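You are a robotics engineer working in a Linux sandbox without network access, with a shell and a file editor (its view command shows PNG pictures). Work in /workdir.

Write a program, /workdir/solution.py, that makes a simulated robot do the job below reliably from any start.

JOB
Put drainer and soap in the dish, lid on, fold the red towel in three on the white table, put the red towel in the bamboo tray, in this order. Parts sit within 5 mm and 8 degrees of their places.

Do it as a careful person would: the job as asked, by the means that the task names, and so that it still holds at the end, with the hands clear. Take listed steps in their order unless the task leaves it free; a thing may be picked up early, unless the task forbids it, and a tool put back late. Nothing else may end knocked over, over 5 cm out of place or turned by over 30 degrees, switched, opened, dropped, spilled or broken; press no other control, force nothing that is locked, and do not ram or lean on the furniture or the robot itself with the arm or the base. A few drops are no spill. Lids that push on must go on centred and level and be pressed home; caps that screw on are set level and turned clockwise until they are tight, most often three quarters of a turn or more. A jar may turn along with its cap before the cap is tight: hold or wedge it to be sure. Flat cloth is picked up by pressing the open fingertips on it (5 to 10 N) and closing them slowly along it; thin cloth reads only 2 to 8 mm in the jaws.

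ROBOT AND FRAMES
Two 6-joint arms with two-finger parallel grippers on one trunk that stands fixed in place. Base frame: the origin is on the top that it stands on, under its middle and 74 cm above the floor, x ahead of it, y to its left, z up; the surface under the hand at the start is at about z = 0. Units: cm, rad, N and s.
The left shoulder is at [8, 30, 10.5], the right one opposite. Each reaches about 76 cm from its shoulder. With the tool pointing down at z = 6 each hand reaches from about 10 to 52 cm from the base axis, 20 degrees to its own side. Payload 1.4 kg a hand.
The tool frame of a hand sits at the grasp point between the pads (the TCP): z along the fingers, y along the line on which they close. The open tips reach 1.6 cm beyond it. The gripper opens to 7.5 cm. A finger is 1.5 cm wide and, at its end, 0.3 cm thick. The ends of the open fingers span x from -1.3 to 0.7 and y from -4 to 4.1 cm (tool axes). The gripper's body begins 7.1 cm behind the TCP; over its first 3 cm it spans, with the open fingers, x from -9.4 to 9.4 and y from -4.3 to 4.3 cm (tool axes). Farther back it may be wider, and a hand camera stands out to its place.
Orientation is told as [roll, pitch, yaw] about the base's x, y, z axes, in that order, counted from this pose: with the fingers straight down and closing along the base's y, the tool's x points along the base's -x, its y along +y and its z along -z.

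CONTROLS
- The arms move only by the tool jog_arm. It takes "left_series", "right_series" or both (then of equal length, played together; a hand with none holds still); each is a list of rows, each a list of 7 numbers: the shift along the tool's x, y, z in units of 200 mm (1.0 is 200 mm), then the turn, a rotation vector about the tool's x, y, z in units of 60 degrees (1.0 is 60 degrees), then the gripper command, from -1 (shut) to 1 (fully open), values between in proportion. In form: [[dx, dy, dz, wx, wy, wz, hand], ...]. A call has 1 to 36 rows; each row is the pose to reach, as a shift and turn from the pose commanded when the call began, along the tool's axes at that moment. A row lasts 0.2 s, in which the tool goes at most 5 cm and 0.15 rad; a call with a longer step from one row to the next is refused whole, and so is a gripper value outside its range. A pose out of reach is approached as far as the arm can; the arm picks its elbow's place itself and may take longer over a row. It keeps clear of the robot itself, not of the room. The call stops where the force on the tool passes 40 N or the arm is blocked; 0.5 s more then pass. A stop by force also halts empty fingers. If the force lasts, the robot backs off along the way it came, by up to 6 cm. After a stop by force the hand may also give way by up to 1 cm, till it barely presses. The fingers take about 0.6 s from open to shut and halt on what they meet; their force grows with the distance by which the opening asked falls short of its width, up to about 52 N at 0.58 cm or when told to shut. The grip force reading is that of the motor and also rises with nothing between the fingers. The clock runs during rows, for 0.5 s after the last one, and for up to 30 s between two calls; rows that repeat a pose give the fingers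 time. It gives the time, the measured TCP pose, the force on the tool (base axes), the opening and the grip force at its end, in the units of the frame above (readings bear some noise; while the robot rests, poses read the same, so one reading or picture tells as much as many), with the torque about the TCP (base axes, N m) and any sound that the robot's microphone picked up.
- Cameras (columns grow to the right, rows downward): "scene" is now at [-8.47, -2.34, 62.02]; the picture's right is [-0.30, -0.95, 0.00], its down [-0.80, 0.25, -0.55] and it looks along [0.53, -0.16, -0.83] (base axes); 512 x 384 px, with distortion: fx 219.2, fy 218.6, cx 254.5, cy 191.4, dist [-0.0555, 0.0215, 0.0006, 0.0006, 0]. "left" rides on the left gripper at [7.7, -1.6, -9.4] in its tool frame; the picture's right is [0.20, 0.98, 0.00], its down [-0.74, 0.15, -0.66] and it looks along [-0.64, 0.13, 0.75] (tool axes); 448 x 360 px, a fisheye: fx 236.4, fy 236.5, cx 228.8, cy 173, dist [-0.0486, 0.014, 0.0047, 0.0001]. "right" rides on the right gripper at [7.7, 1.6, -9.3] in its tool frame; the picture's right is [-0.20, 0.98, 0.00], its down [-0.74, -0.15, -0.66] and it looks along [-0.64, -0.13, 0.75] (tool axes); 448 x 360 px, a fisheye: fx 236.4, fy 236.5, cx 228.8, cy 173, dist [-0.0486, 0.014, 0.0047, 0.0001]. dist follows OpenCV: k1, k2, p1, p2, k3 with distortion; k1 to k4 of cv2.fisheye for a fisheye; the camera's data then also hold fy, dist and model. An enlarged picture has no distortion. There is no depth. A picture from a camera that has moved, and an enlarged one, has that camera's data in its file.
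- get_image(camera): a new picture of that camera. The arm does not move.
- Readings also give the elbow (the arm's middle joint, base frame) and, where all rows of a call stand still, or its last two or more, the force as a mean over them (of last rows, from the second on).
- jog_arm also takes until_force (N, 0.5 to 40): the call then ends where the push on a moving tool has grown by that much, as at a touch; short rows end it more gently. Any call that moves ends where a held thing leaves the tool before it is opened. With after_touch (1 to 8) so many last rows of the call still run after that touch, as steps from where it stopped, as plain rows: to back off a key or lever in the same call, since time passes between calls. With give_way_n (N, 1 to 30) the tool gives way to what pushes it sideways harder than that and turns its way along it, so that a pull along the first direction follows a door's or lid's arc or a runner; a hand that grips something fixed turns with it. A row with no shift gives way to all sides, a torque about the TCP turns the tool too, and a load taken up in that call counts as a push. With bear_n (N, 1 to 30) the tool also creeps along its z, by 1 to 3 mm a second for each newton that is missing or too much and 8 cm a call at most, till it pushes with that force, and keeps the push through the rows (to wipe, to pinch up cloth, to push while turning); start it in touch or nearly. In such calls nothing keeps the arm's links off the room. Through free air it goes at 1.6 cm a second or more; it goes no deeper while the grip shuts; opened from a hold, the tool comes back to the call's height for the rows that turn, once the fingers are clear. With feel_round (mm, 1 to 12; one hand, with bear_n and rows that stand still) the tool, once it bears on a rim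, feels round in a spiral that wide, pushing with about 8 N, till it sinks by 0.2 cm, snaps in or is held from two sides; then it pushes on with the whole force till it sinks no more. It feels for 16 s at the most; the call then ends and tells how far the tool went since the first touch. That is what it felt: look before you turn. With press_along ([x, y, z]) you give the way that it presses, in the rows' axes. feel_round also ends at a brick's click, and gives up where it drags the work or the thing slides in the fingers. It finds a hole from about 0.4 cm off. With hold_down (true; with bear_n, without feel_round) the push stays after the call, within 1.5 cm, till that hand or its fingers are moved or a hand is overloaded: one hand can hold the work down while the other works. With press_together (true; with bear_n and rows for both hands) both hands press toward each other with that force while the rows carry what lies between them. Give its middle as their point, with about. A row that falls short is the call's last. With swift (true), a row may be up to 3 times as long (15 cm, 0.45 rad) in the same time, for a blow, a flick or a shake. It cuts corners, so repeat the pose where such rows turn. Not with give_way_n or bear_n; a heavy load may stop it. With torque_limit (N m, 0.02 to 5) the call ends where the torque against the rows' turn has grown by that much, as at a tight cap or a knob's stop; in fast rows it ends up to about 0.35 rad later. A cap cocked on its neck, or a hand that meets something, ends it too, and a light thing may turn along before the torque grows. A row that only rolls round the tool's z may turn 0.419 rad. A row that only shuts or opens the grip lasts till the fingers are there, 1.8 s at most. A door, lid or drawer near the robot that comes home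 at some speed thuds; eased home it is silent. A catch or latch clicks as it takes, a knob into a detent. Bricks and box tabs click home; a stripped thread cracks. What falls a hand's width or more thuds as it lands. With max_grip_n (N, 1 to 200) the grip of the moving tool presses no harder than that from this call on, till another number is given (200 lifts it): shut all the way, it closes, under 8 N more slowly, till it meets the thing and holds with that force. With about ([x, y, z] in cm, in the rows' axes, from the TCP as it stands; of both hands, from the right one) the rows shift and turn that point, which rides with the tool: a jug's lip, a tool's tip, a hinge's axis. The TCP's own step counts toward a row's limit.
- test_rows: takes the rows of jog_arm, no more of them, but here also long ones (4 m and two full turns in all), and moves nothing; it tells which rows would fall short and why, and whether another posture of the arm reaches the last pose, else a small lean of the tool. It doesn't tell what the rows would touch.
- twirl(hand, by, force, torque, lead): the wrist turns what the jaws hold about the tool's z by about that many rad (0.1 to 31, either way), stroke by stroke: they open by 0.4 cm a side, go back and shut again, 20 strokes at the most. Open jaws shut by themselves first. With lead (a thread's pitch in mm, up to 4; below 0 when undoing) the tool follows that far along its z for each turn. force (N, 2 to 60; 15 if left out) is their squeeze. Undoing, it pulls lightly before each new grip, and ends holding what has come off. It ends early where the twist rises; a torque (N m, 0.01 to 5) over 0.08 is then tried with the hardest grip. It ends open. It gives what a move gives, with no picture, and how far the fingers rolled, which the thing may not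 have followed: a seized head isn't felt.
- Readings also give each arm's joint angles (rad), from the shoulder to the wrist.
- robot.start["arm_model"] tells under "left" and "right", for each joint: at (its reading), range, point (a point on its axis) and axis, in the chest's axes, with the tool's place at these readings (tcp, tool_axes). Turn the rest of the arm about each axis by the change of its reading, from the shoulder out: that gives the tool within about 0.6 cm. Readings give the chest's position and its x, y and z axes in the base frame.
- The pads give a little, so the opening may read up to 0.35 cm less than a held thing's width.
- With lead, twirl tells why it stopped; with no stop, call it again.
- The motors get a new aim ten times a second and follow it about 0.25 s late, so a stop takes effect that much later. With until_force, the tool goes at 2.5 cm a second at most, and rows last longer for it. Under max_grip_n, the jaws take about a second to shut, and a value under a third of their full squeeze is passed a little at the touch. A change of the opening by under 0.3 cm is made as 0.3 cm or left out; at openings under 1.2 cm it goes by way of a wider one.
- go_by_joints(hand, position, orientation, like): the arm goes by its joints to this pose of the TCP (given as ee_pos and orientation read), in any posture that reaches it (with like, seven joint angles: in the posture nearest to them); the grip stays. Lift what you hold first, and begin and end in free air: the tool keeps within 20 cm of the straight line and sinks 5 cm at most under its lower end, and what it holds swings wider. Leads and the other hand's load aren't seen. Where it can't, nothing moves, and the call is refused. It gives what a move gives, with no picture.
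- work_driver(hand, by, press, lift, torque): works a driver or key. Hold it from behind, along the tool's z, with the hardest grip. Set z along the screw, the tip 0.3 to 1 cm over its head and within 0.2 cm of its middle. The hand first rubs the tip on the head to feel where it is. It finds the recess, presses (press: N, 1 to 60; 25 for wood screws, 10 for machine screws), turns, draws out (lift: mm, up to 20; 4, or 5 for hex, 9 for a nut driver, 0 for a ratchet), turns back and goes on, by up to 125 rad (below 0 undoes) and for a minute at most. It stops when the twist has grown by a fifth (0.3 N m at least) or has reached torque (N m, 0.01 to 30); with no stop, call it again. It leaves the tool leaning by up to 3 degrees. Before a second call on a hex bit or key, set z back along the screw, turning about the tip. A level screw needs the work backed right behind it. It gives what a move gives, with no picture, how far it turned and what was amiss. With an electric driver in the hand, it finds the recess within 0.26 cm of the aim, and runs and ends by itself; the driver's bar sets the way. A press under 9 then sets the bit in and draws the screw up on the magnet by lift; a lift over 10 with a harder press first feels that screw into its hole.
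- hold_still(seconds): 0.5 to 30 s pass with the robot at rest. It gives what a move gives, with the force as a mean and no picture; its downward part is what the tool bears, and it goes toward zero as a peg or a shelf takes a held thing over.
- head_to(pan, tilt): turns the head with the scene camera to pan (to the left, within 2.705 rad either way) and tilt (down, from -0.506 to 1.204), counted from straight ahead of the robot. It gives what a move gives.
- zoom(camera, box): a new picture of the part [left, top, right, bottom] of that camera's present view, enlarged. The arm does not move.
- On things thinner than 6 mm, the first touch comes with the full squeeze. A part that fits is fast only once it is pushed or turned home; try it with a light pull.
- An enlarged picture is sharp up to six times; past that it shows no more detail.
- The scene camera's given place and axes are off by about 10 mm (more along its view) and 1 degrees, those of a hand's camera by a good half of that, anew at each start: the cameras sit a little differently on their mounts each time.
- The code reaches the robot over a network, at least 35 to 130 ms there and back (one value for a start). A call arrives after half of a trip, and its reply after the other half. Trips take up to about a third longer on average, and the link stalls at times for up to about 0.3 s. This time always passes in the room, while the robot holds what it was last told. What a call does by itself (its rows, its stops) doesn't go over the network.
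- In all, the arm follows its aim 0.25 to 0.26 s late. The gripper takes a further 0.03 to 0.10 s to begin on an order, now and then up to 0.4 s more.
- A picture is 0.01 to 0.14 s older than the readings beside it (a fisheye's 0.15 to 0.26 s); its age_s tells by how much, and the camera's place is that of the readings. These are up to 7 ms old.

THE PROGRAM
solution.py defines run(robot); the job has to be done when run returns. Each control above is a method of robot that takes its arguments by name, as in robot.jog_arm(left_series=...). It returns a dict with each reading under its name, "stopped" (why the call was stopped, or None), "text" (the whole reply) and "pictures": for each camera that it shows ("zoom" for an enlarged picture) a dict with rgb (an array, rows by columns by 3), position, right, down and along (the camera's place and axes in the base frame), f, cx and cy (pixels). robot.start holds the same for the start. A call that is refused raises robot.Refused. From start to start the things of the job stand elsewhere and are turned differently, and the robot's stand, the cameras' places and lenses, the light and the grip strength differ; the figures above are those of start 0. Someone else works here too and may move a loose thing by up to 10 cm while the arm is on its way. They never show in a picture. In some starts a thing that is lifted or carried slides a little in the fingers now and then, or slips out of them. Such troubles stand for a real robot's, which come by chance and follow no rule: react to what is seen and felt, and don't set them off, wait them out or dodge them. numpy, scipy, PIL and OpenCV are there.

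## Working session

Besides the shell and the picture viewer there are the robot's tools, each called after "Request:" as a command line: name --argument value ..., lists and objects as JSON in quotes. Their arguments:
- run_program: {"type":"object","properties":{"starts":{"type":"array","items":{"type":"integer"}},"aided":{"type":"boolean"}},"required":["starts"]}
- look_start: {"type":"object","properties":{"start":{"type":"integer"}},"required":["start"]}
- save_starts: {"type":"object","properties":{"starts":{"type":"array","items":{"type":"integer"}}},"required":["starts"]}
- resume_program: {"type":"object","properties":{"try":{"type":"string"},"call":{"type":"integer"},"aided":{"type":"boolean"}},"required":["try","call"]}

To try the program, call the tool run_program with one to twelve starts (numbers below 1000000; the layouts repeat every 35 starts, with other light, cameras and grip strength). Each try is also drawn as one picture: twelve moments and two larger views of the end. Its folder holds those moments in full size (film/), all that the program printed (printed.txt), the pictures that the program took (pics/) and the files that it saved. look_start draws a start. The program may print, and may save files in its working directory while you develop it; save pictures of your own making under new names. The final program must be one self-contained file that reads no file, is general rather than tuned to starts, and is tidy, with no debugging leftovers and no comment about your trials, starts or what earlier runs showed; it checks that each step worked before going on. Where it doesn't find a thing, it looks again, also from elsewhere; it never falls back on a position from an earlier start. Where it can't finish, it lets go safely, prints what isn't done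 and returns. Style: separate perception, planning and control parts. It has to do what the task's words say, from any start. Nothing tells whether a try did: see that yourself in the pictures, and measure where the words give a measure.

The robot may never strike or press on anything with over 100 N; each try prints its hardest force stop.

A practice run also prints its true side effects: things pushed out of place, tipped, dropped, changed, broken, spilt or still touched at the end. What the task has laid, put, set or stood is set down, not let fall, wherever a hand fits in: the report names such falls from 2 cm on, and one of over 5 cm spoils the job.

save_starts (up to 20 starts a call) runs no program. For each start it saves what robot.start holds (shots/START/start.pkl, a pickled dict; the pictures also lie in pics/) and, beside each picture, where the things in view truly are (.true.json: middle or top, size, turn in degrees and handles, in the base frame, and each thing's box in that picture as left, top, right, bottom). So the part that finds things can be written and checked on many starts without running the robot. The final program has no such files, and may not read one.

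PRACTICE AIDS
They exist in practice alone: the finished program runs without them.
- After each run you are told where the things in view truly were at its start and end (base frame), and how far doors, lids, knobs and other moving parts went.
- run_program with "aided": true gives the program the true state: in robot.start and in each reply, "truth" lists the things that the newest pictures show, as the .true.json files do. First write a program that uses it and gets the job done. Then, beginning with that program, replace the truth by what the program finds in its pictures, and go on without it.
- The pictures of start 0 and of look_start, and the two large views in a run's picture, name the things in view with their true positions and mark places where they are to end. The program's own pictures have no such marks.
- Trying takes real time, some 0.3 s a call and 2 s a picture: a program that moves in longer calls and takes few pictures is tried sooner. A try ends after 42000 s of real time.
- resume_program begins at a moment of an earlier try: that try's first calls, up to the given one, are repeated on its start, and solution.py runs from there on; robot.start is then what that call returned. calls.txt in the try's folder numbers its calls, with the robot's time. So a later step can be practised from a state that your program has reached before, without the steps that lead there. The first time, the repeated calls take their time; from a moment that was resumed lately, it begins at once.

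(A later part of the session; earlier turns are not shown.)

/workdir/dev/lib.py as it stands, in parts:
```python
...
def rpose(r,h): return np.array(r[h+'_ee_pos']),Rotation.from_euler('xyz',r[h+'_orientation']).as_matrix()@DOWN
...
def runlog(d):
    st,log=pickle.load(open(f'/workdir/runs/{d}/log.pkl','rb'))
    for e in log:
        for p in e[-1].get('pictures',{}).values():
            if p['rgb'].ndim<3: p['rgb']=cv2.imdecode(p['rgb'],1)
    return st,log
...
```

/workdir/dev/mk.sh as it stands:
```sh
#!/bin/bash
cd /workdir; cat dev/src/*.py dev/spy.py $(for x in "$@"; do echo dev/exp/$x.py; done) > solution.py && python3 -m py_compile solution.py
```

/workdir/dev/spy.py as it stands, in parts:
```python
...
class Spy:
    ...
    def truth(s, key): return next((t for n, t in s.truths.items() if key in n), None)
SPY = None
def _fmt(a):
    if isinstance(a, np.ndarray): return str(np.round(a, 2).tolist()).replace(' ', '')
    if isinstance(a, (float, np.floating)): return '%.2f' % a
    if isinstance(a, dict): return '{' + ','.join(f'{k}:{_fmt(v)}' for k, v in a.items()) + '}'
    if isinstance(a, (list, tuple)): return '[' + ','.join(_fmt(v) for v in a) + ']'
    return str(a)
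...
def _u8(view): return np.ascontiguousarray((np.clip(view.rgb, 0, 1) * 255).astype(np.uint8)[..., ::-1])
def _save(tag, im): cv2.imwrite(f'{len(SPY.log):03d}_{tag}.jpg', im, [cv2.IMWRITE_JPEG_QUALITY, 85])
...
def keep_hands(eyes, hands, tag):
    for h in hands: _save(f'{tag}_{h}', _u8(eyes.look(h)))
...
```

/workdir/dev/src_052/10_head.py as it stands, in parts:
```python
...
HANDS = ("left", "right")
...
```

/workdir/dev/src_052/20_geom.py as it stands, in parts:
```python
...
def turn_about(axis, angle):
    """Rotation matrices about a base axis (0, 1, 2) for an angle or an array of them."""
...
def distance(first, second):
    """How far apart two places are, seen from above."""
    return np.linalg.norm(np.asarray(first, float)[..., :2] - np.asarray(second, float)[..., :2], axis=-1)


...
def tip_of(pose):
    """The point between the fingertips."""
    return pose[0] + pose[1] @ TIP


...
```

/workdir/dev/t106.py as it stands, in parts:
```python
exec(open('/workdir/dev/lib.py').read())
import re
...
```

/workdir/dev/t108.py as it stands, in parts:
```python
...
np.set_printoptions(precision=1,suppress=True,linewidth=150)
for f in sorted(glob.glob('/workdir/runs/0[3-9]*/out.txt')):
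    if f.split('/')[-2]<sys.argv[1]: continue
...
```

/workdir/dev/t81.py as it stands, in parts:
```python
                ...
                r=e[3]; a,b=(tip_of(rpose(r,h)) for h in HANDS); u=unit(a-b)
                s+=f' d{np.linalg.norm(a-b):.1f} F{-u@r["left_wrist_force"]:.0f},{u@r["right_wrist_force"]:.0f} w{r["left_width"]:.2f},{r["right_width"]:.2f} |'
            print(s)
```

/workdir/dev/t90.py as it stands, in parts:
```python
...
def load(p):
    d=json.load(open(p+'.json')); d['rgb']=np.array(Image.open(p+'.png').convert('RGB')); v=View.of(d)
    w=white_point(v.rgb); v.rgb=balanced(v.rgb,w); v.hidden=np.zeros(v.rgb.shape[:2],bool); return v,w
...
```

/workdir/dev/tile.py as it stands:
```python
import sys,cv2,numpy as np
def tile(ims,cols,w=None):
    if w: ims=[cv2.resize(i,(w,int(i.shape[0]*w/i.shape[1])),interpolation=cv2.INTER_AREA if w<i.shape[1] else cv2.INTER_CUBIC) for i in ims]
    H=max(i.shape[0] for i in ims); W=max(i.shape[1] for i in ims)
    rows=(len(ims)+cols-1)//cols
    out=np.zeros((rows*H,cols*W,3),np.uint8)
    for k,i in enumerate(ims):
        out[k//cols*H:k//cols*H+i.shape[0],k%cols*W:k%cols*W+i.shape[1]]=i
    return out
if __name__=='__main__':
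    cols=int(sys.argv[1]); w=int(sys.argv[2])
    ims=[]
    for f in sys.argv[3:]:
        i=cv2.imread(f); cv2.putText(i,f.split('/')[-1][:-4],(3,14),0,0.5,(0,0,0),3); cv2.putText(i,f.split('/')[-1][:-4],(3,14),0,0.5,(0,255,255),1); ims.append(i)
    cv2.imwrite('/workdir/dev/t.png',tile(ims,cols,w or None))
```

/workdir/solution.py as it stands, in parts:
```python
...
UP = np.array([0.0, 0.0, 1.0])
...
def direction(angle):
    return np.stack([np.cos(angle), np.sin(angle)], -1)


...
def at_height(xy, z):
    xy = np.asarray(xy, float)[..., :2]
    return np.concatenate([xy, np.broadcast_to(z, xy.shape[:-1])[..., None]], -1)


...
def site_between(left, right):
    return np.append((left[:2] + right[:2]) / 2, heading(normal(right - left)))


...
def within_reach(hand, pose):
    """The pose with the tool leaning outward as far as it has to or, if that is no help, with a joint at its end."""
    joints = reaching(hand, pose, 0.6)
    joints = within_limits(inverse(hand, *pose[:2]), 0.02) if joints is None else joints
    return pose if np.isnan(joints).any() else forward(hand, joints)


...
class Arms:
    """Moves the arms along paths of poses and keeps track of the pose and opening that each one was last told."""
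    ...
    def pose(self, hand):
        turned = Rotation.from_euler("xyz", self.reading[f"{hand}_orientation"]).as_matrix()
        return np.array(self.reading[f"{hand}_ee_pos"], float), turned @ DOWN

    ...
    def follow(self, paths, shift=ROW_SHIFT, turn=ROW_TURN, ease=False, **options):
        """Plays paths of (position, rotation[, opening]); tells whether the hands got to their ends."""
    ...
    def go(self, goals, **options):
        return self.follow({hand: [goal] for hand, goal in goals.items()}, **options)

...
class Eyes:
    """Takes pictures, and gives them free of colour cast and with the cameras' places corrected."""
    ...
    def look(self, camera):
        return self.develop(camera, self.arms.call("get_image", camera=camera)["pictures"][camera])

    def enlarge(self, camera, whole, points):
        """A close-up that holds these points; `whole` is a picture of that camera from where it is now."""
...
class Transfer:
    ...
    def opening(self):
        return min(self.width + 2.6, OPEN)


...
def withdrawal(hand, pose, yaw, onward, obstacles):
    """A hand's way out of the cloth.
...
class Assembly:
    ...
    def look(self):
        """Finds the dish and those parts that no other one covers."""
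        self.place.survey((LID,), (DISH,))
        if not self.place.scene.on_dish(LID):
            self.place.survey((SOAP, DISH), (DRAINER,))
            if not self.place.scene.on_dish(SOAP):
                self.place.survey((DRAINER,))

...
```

```bash
cd /workdir/dev && sed -n '205,222p' ../runs/052_start610/calls.txt | tr '\n' ';'; echo; sed -n '412,426p' ../runs/052_start606/calls.txt | tr '\n' ';'; echo; sed -n '428,440p' ../runs/052_start613/calls.txt | tr '\n' ';'; cat > t109.py <<'E'
exec(open('/workdir/dev/lib.py').read())
import re
np.set_printoptions(precision=1)
for d in sorted(glob.glob('/workdir/runs/05[01]*')):
    st,log=pickle.load(open(d+'/log.pkl','rb')); txt=open(d+'/out.txt').read()
    c=int(re.findall(r'^(\d+) \S+ lifted',txt,re.M)[-1]); site=np.array(json.loads(re.findall(r' stow \S+ \S+ (\S+)',txt)[-1]))
    k=next(k for k in range(c,len(log)) if log[k][1]=='jog_arm' and log[k][-1]['left_width']>3)
    r=log[k-1][-1]; s=f"{d[-4:]} call {k}"
    C=np.array(json.loads(re.search(r'T look (\[\[.*\]\])',txt[txt.rindex(' lifted '):])[1]))
    R=turn_about(2,-site[2])
    for h in HANDS:
        p=rpose(r,h); t=R@(tip_of(p)-[*site[:2],0]); z=R@p[1][:,2]; cc=C[distance(C,tip_of(p)).argmin()]
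        s+=f"  {h[0]} tip {t} zax [{z[0]:.2f} {z[1]:.2f}] corner-tip {(R@(cc-tip_of(p)))[:2]}"
    print(s)
E
python3 t109.py
```

```text
205 258.2 s jog_arm;206 260.0 s jog_arm;207 261.4 s jog_arm;208 262.2 s jog_arm;209 262.2 s get_image;210 262.3 s zoom;211 267.9 s jog_arm;212 271.1 s jog_arm;213 273.4 s jog_arm;214 276.4 s jog_arm;215 279.4 s jog_arm;216 279.5 s get_image;217 279.6 s zoom;218 279.8 s zoom;219 280.0 s get_image;220 280.1 s zoom;221 280.3 s get_image;222 280.4 s zoom;
412 766.2 s jog_arm;413 766.2 s get_image;414 766.3 s zoom;415 772.0 s jog_arm;416 775.2 s jog_arm;417 777.6 s jog_arm;418 781.4 s jog_arm;419 785.3 s jog_arm;420 785.4 s get_image;421 785.5 s zoom;422 785.6 s zoom;423 785.8 s get_image;424 785.9 s zoom;425 786.8 s jog_arm;426 786.8 s get_image;
428 833.7 s get_image;429 833.9 s zoom;430 839.9 s jog_arm;431 843.1 s jog_arm;432 845.5 s jog_arm;433 849.3 s jog_arm;434 853.1 s jog_arm;435 853.2 s get_image;436 853.4 s zoom;437 853.5 s zoom;438 853.8 s get_image;439 853.9 s zoom;440 854.8 s jog_arm;1017 call 262  l tip [  4.  -10.    3.6] zax [-0.10 0.04] corner-tip [ 5.  -4.6]  r tip [ 2.5 10.5  5.2] zax [-0.27 -0.65] corner-tip [7.1 4.2]
1018 call 258  l tip [  3.6 -10.7   4.1] zax [-0.12 0.04] corner-tip [ 7.  -1.7]  r tip [ 3.2 10.8  4.3] zax [-0.36 -0.60] corner-tip [3.9 4. ]
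1019 call 190  l tip [  3.  -11.    4.1] zax [-0.02 0.20] corner-tip [ 6.8 -1.1]  r tip [ 2.9 11.2  4.3] zax [-0.48 -0.22] corner-tip [5.9 2.5]
1023 call 212  l tip [  2.9 -10.4   4.1] zax [-0.14 0.11] corner-tip [ 7.3 -2. ]  r tip [ 3.  10.2  4.9] zax [-0.48 -0.22] corner-tip [2.6 5.1]
1027 call 225  l tip [  3.4 -11.7   4. ] zax [-0.13 0.10] corner-tip [ 5.2 -1.2]  r tip [ 3.1 11.9  4.2] zax [-0.67 -0.20] corner-tip [4.3 3.3]
1028 call 225  l tip [  3.2 -11.7   4.1] zax [-0.14 -0.00] corner-tip [ 4.  -2.6]  r tip [ 3.1 11.5  4.6] zax [-0.57 -0.29] corner-tip [4.3 1.4]
1030 call 227  l tip [  3.  -11.1   4.7] zax [-0.27 0.01] corner-tip [ 7.1 -0.3]  r tip [ 2.5 11.5  4.6] zax [-0.14 -0.48] corner-tip [-5.7  4.8]
1035 call 175  l tip [  3.5 -10.2   3.8] zax [0.11 0.23] corner-tip [ 7.2 -3.2]  r tip [ 3.1 10.2  4.3] zax [-0.47 -0.22] corner-tip [4.8 4.8]
1041 call 203  l tip [  3.2 -11.7   4.2] zax [-0.14 0.20] corner-tip [ 5.5 -2.2]  r tip [ 3.3 11.   4.6] zax [-0.59 -0.11] corner-tip [5.2 3.5]
1042 call 210  l tip [  3.  -11.5   4.1] zax [-0.14 0.10] corner-tip [ 2.8 -1. ]  r tip [ 2.7 11.4  4.6] zax [-0.37 -0.29] corner-tip [-0.   3.7]
1046 call 188  l tip [  2.7 -11.3   4.1] zax [-0.15 0.01] corner-tip [ 5.6 -1.1]  r tip [ 2.9 11.3  4.7] zax [-0.37 -0.30] corner-tip [5.3 4.6]
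1047 call 193  l tip [  2.7 -11.5   4.2] zax [-0.15 0.30] corner-tip [ 6.9 -1.2]  r tip [ 3.3 11.5  4.5] zax [-0.67 0.00] corner-tip [4.2 2.6]
1030 call 247  l tip [  3.1 -10.2   4.1] zax [-0.26 0.01] corner-tip [ 4.6 -2.7]  r tip [ 2.7 10.   4.6] zax [-0.14 -0.49] corner-tip [6.2 3.4]
1041 call 227  l tip [  3.1 -10.9   3.9] zax [-0.13 0.11] corner-tip [ 4.1 -3. ]  r tip [ 2.7 11.   4.6] zax [-0.37 -0.29] corner-tip [7.  3.7]
1058 call 221  l tip [ 3.  -9.7  4.2] zax [-0.14 0.11] corner-tip [ 5.7 -1.4]  r tip [2.9 9.2 4.7] zax [-0.48 -0.35] corner-tip [2.5 6.3]
1064 call 179  l tip [  2.8 -11.4   4.3] zax [-0.26 0.01] corner-tip [ 2.8 -2.5]  r tip [ 3.1 11.3  4.6] zax [-0.57 -0.20] corner-tip [6.3 2.1]
1065 call 234  l tip [ 3.  -9.5  4.1] zax [-0.38 0.01] corner-tip [ 7.1 -3.2]  r tip [2.7 9.5 4.7] zax [-0.33 -0.56] corner-tip [0.2 1.9]
1071 call 195  l tip [  3.2 -11.5   4.1] zax [-0.13 0.10] corner-tip [ 7.1 -3.1]  r tip [ 2.9 11.3  4.6] zax [-0.26 -0.30] corner-tip [5.5 3.5]
1076 call 202  l tip [  3.2 -11.4   4.1] zax [-0.12 0.20] corner-tip [ 4.7 -2.3]  r tip [ 3.1 11.3  4.5] zax [-0.59 -0.09] corner-tip [3.4 3.3]
1077 call 197  l tip [  3.3 -11.    4.1] zax [-0.13 0.00] corner-tip [ 5.6 -1.5]  r tip [ 2.8 10.9  4.5] zax [-0.36 -0.30] corner-tip [2.  4.5]
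1098 call 190  l tip [  3.1 -11.3   4.1] zax [-0.14 -0.01] corner-tip [ 5.9 -2.9]  r tip [ 3.3 11.   4.5] zax [-0.66 -0.20] corner-tip [2.2 2.5]
1110 call 406  l tip [  3.1 -10.8   4.1] zax [-0.13 0.11] corner-tip [ 5.9 -3.2]  r tip [ 3.1 10.7  4.9] zax [-0.37 -0.21] corner-tip [5.2 4.1]
1116 call 177  l tip [  2.7 -11.2   4.5] zax [-0.28 0.01] corner-tip [ 4.6 -1.3]  r tip [ 3.  11.3  4.4] zax [-0.34 -0.39] corner-tip [2.2 4.6]
1134 call 195  l tip [  3.2 -11.5   4. ] zax [-0.13 0.21] corner-tip [ 5.5 -3.2]  r tip [ 3.1 11.2  3.8] zax [-0.57 -0.09] corner-tip [3.2 2.9]
```

```bash
cd /workdir/dev && cat > exp/e21.py <<'E'
VARIANT = 'base'
@guarded
def run(robot):
    A = Arms(robot); A.opening = {h: 0.0 for h in HANDS}; E = Eyes(A)
    tips = {h: tip_of(A.pose(h)) for h in HANDS}; yaw = site_between(tips['left'], tips['right'])[2] + np.pi; out = at_height(direction(yaw), 0.0); R = turn_about(2, -yaw)
    whole = E.look('scene'); lines = []
    def shots(tag, pics=True):
        P = np.array([t * [1, 1, 0] + a * out + [0, 0, z] for t in tips.values() for a in (-15, 10) for z in (0, 8)])
        _save(tag + '_a', _u8(E.enlarge('scene', whole, P)))
        if pics: keep_hands(E, HANDS, tag)
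        C = np.array(SPY.truth('towel')['own_corners'])
        if not hasattr(shots, 'k'): shots.k = {h: np.linalg.norm(C - tips[h], axis=1).argmin() for h in HANDS}
        print(tag, *[_fmt(np.round(R @ (C[shots.k[h]] - tips[h] * [1, 1, 0]), 1)) + ' %.1f' % distance(C[shots.k[h]], C[3 - shots.k[h]]) for h in HANDS])
    def move(by, opening=None, **kw): A.go({h: (*within_reach(h, (A.aim[h][0] + by[0] * out + by[1] * UP, A.aim[h][1])), A.opening[h] if opening is None else opening) for h in HANDS}, **kw)
    class Free:
        def clearance(s, hand, poses, *a, **k): return np.ones(3)
    def release(ahead=0.5, opening=6.0):
        ways = {h: withdrawal(h, A.aim[h], yaw, ahead * opening, Free()) for h in HANDS}
        A.follow({h: [(*p, opening) for p in w[:6]] for h, w in ways.items()}); shots('open')
        A.follow({h: [(*p, opening) for p in w[6:]] for h, w in ways.items()}); shots('away')
    shots('held')
    exec(STEPS)
E
cat > rel.sh <<'E'
#!/bin/bash
cd /workdir/dev; bash mk.sh e21; printf 'STEPS = """%s"""\n' "$1" >> ../solution.py
E
bash rel.sh "release()"
```

```text
(no output)
```

Request:
resume_program --try "052_start610" --call 213 --aided true

```text
start 610: the program ran to its end; ended at 278 s after 12 calls; force stops 0; side effects: none; picture: runs/053_start610/film.png
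truly, at the start (base frame, cm): teal soap dish middle [33.1, -3.9, 0.7], turned 49.0 degrees; slatted soap drainer middle [33.8, -18.1, 0.7], turned -114.0 degrees; purple soap bar middle [19.1, 7.4, 1.0], turned 137.0 degrees; teal china lid middle [17.1, -12.9, 3.2], turned -118.0 degrees; red towel middle [41.1, 22.0, 2.0], its own corners [[55.2, 18.4, 0.8], [43.4, 28.8, 0.3], [26.9, 34.8, 4.1], [38.3, 9.1, 0.3]], 29% lying open; white table top [36.2, 25.1, 0.0], turned 46.0 degrees; bamboo tray middle [62.5, 46.9, 1.4], turned 65.0 degrees
truly, at the end (base frame, cm): teal soap dish middle [33.9, -4.8, 0.7], turned 43.0 degrees; teal china lid middle [33.9, -5.1, 3.7], turned -137.0 degrees; red towel middle [54.5, 15.0, 1.7], its own corners [[54.1, -2.3, 1.4], [67.7, 24.1, 0.9], [52.3, 31.4, 0.9], [50.2, 2.9, 0.9]], 33% lying open; white table top [36.2, 25.1, 0.0], turned 46.0 degrees; bamboo tray inside top [55.4, 15.7, 0.6], turned -24.0 degrees; bamboo tray middle [55.4, 15.7, 1.4], turned -24.0 degrees
held [1.2,-2.1,0.9] 17.0 [-7.7,0.6,0.9] 6.5
open [1.2,-2.1,0.9] 17.0 [-7.7,0.6,0.9] 6.5
away [1.2,-2.1,0.9] 17.0 [-7.7,0.6,0.9] 6.5
```

Request:
resume_program --try "051_start1098" --call 190 --aided true

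```text
start 1098: the program ran to its end; ended at 266 s after 12 calls; force stops 0; side effects: none; picture: runs/054_start1098/film.png
truly, at the start (base frame, cm): teal soap dish middle [40.8, -10.2, 0.7], turned 46.0 degrees; slatted soap drainer middle [23.8, -20.0, 0.7], turned -139.0 degrees; purple soap bar middle [31.1, -2.5, 1.0], turned 8.0 degrees; teal china lid middle [24.4, 5.7, 3.2], turned -136.0 degrees; red towel middle [41.0, 24.7, 2.0], its own corners [[53.4, 22.7, 1.7], [41.3, 29.7, 0.3], [22.2, 31.5, 0.3], [39.2, 12.3, 0.5]], 31% lying open; white table top [33.5, 28.7, 0.0], turned 54.0 degrees; bamboo tray inside top [53.1, 50.0, 0.6], turned 34.0 degrees; bamboo tray middle [53.1, 50.0, 1.4], turned 34.0 degrees
truly, at the end (base frame, cm): teal china lid middle [40.8, -10.4, 3.7], turned -135.0 degrees; red towel middle [30.7, 37.4, 1.7], its own corners [[42.6, 26.1, 2.5], [31.9, 53.4, 1.5], [18.0, 47.6, 0.9], [31.2, 23.0, 0.9]], 33% lying open; white table top [33.5, 28.7, 0.0], turned 54.0 degrees; bamboo tray inside top [31.3, 37.5, 0.6], turned 21.0 degrees; bamboo tray middle [31.3, 37.5, 1.4], turned 21.0 degrees
held [0.7,-3.0,4.1] 9.9 [1.7,1.7,3.4] 11.1
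open [5.9,-2.8,0.9] 15.1 [2.1,2.5,0.9] 11.8
away [5.9,-2.8,0.9] 15.1 [2.1,2.5,0.9] 11.8
```

Request:
resume_program --try "052_start606" --call 417 --aided true

```text
start 606: the program ran to its end; ended at 781 s after 12 calls; force stops 0; side effects: none; picture: runs/055_start606/film.png
truly, at the start (base frame, cm): teal soap dish middle [34.6, -25.5, 0.7], turned 72.0 degrees; slatted soap drainer middle [49.2, -49.5, 0.7], turned -12.0 degrees; purple soap bar middle [45.3, -29.5, 1.0], turned -122.0 degrees; teal china lid middle [28.7, -46.7, 3.2], turned 32.0 degrees; red towel middle [35.5, -2.6, 2.0], its own corners [[44.3, 8.5, 0.7], [30.2, 1.8, 0.3], [24.2, -3.8, 3.5], [45.8, -10.3, 0.3]], 28% lying open; white table top [29.1, -3.2, 0.0], turned 84.0 degrees; bamboo tray inside top [37.8, 25.1, 0.6], turned 81.0 degrees; bamboo tray middle [37.8, 25.1, 1.4], turned 81.0 degrees; succulent middle [-5.5, -60.7, 5.3], turned 84.0 degrees
truly, at the end (base frame, cm): teal china lid middle [34.7, -25.7, 3.7], turned 72.0 degrees; red towel middle [32.3, 37.0, 1.8], its own corners [[23.1, 48.3, 0.9], [36.3, 22.7, 0.9], [45.8, 26.3, 0.9], [34.5, 53.5, 1.1]], 34% lying open; bamboo tray inside top [32.4, 38.4, 0.6], turned 23.0 degrees; lint roller middle [5.4, 55.8, 2.6], turned 88.0 degrees; bamboo tray middle [32.4, 38.4, 1.4], turned 23.0 degrees
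held [-2.8,-0.6,0.9] 12.5 [-6.9,2.9,0.9] 10.2
open [-2.8,-0.6,0.9] 12.5 [-6.9,2.9,0.9] 10.2
away [-2.8,-0.6,0.9] 12.5 [-6.9,2.9,0.9] 10.2
```

```bash
cd /workdir/dev; python3 tile.py 4 400 ../runs/053_start610/*held*.jpg ../runs/052_start610/pics/224_right.png ../runs/055_start606/*held*.jpg $(ls ../runs/052_start606/pics/4*_right.png | tail -1) ../runs/054_start1098/*held*.jpg ../runs/054_start1098/*away_right.jpg; sed -n '196,210p' ../runs/052_start610/calls.txt | tr '\n' ';'; echo; sed -n '400,414p' ../runs/052_start606/calls.txt | tr '\n' ';'; echo; sed -n '415,430p' ../runs/052_start613/calls.txt | tr '\n' ';'
```

```text
196 246.1 s jog_arm;197 249.7 s jog_arm;198 250.8 s jog_arm;199 250.9 s get_image;200 251.0 s get_image;201 253.4 s jog_arm;202 255.8 s jog_arm;203 256.6 s jog_arm;204 257.4 s jog_arm;205 258.2 s jog_arm;206 260.0 s jog_arm;207 261.4 s jog_arm;208 262.2 s jog_arm;209 262.2 s get_image;210 262.3 s zoom;
400 750.9 s jog_arm;401 754.0 s jog_arm;402 754.9 s jog_arm;403 755.0 s get_image;404 755.1 s get_image;405 757.1 s jog_arm;406 759.2 s jog_arm;407 760.0 s jog_arm;408 760.7 s jog_arm;409 761.5 s jog_arm;410 763.9 s jog_arm;411 765.2 s jog_arm;412 766.2 s jog_arm;413 766.2 s get_image;414 766.3 s zoom;
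415 817.9 s jog_arm;416 820.7 s jog_arm;417 821.6 s jog_arm;418 821.7 s get_image;419 822.0 s get_image;420 824.1 s jog_arm;421 826.3 s jog_arm;422 827.1 s jog_arm;423 827.9 s jog_arm;424 828.6 s jog_arm;425 831.3 s jog_arm;426 832.7 s jog_arm;427 833.6 s jog_arm;428 833.7 s get_image;429 833.9 s zoom;430 839.9 s jog_arm;
```

View /workdir/dev/t.png

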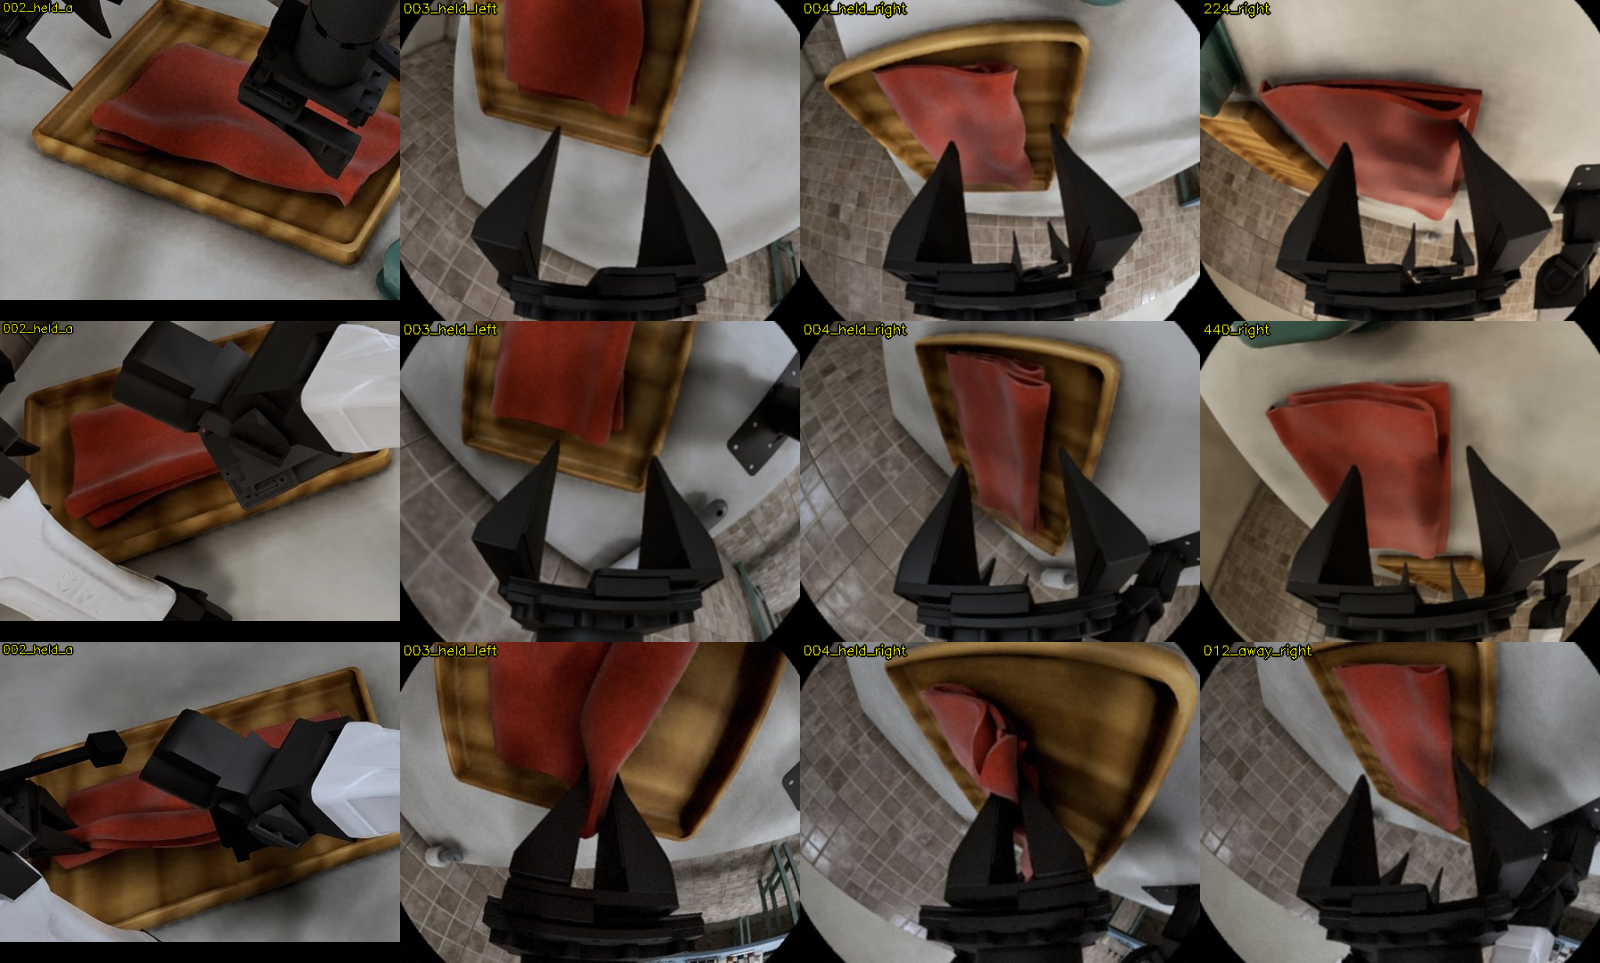

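Request:
resume_program --try "052_start610" --call 212 --aided true

```text
start 610: the program ran to its end; ended at 275 s after 12 calls; force stops 0; side effects: none; picture: runs/056_start610/film.png
truly, at the start (base frame, cm): teal soap dish middle [33.1, -3.9, 0.7], turned 49.0 degrees; slatted soap drainer middle [33.8, -18.1, 0.7], turned -114.0 degrees; purple soap bar middle [19.1, 7.4, 1.0], turned 137.0 degrees; teal china lid middle [17.1, -12.9, 3.2], turned -118.0 degrees; red towel middle [41.1, 22.0, 2.0], its own corners [[55.2, 18.4, 0.8], [43.4, 28.8, 0.3], [26.9, 34.8, 4.1], [38.3, 9.1, 0.3]], 29% lying open; white table top [36.2, 25.1, 0.0], turned 46.0 degrees; bamboo tray middle [62.5, 46.9, 1.4], turned 65.0 degrees
truly, at the end (base frame, cm): teal soap dish middle [33.9, -4.8, 0.7], turned 43.0 degrees; teal china lid middle [33.9, -5.1, 3.7], turned -137.0 degrees; red towel middle [54.5, 15.0, 1.7], its own corners [[54.2, -2.3, 1.4], [67.7, 24.2, 0.9], [52.3, 31.4, 0.9], [50.3, 2.9, 0.9]], 33% lying open; white table top [36.2, 25.1, 0.0], turned 46.0 degrees; bamboo tray inside top [55.4, 15.7, 0.6], turned -24.0 degrees; bamboo tray middle [55.4, 15.7, 1.4], turned -24.0 degrees
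held [0.9,-2.2,4.2] 11.4 [-4.2,3.1,0.9] 6.3
open [6.3,-2.2,0.9] 17.0 [-3.4,3.1,0.9] 6.6
away [6.3,-2.2,0.9] 17.0 [-3.5,3.2,0.9] 6.5
```

Request:
resume_program --try "052_start606" --call 416 --aided true

```text
start 606: the program ran to its end; ended at 779 s after 12 calls; force stops 0; side effects: none; picture: runs/057_start606/film.png
truly, at the start (base frame, cm): teal soap dish middle [34.6, -25.5, 0.7], turned 72.0 degrees; slatted soap drainer middle [49.2, -49.5, 0.7], turned -12.0 degrees; purple soap bar middle [45.3, -29.5, 1.0], turned -122.0 degrees; teal china lid middle [28.7, -46.7, 3.2], turned 32.0 degrees; red towel middle [35.5, -2.6, 2.0], its own corners [[44.3, 8.5, 0.7], [30.2, 1.8, 0.3], [24.2, -3.8, 3.5], [45.8, -10.3, 0.3]], 28% lying open; white table top [29.1, -3.2, 0.0], turned 84.0 degrees; bamboo tray inside top [37.8, 25.1, 0.6], turned 81.0 degrees; bamboo tray middle [37.8, 25.1, 1.4], turned 81.0 degrees; succulent middle [-5.5, -60.7, 5.3], turned 84.0 degrees
truly, at the end (base frame, cm): teal soap dish middle [34.6, -25.5, 0.7], turned 72.0 degrees; teal china lid middle [34.7, -25.7, 3.7], turned 72.0 degrees; red towel middle [32.3, 37.0, 1.8], its own corners [[23.2, 48.3, 0.9], [36.3, 22.8, 0.9], [45.8, 26.3, 0.9], [34.5, 53.5, 1.1]], 34% lying open; bamboo tray inside top [32.4, 38.4, 0.6], turned 23.0 degrees; bamboo tray middle [32.4, 38.4, 1.4], turned 23.0 degrees; lint roller middle [5.4, 55.8, 2.6], turned 88.0 degrees
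held [0.2,-0.9,3.0] 11.1 [-0.6,3.5,3.1] 10.0
open [1.5,-1.4,0.9] 12.5 [-0.6,4.1,0.9] 10.1
away [1.4,-1.4,0.9] 12.4 [-0.6,4.1,0.9] 10.1
```

Request:
resume_program --try "052_start613" --call 431 --aided true

```text
start 613: the program ran to its end; ended at 847 s after 12 calls; force stops 1, the hardest at 40 N; side effects: none; picture: runs/058_start613/film.png
truly, at the start (base frame, cm): teal soap dish middle [18.1, 5.5, 0.7], turned -46.0 degrees; slatted soap drainer middle [27.9, -25.8, 0.7], turned -3.0 degrees; purple soap bar middle [34.7, -7.1, 1.0], turned 20.0 degrees; teal china lid middle [15.6, -14.8, 3.2], turned 23.0 degrees; red towel middle [42.0, 17.7, 1.9], its own corners [[54.4, 25.1, 0.5], [39.0, 24.3, 0.3], [31.1, 19.7, 2.8], [49.9, 6.6, 0.3]], 29% lying open; white table top [29.5, 22.6, 0.0], turned 56.0 degrees; bamboo tray inside top [54.7, 51.1, 0.6], turned 65.0 degrees; bamboo tray middle [54.7, 51.1, 1.4], turned 65.0 degrees
truly, at the end (base frame, cm): teal soap dish middle [17.6, 4.5, 0.7], turned -38.0 degrees; teal china lid middle [17.7, 4.2, 3.7], turned -38.0 degrees; red towel middle [30.1, 39.3, 1.7], its own corners [[42.0, 27.6, 2.1], [31.9, 55.4, 1.0], [17.1, 48.5, 0.9], [30.0, 24.5, 0.9]], 34% lying open; white table top [29.5, 22.6, 0.0], turned 56.0 degrees; bamboo tray inside top [30.9, 39.8, 0.6], turned 16.0 degrees; bamboo tray middle [30.9, 39.8, 1.4], turned 16.0 degrees
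held [0.6,-2.0,3.9] 10.3 [1.5,2.5,3.8] 11.0
open [7.3,-1.1,0.9] 16.3 [2.7,3.0,0.9] 12.4
away [7.3,-1.1,0.9] 16.3 [2.7,3.0,0.9] 12.4
```

```bash
cd /workdir && cp dev/final_052.py solution.py && wc -l solution.py && ls dev/src && wc -l dev/src/* && cat dev/rel.sh && cat dev/mk.sh && ls | tail -30
```

```text
2887 solution.py
10_head.py
20_geom.py
30_control.py
40_percep.py
42_things.py
44_scene.py
45_towel.py
50_plan.py
52_plan_parts.py
54_plan_towel.py
56_plan_tray.py
60_job.py
62_job_towel.py
70_run.py
    24 dev/src/10_head.py
   280 dev/src/20_geom.py
   164 dev/src/30_control.py
   301 dev/src/40_percep.py
   196 dev/src/42_things.py
   168 dev/src/44_scene.py
   212 dev/src/45_towel.py
   108 dev/src/50_plan.py
   216 dev/src/52_plan_parts.py
   381 dev/src/54_plan_towel.py
   176 dev/src/56_plan_tray.py
   321 dev/src/60_job.py
   318 dev/src/62_job_towel.py
    63 dev/src/70_run.py
  2928 total
#!/bin/bash
cd /workdir/dev; bash mk.sh e21; printf 'STEPS = """%s"""\n' "$1" >> ../solution.py
#!/bin/bash
cd /workdir; cat dev/src/*.py dev/spy.py $(for x in "$@"; do echo dev/exp/$x.py; done) > solution.py && python3 -m py_compile solution.py
__pycache__
dev
pics
runs
shots
solution.py
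start0
```

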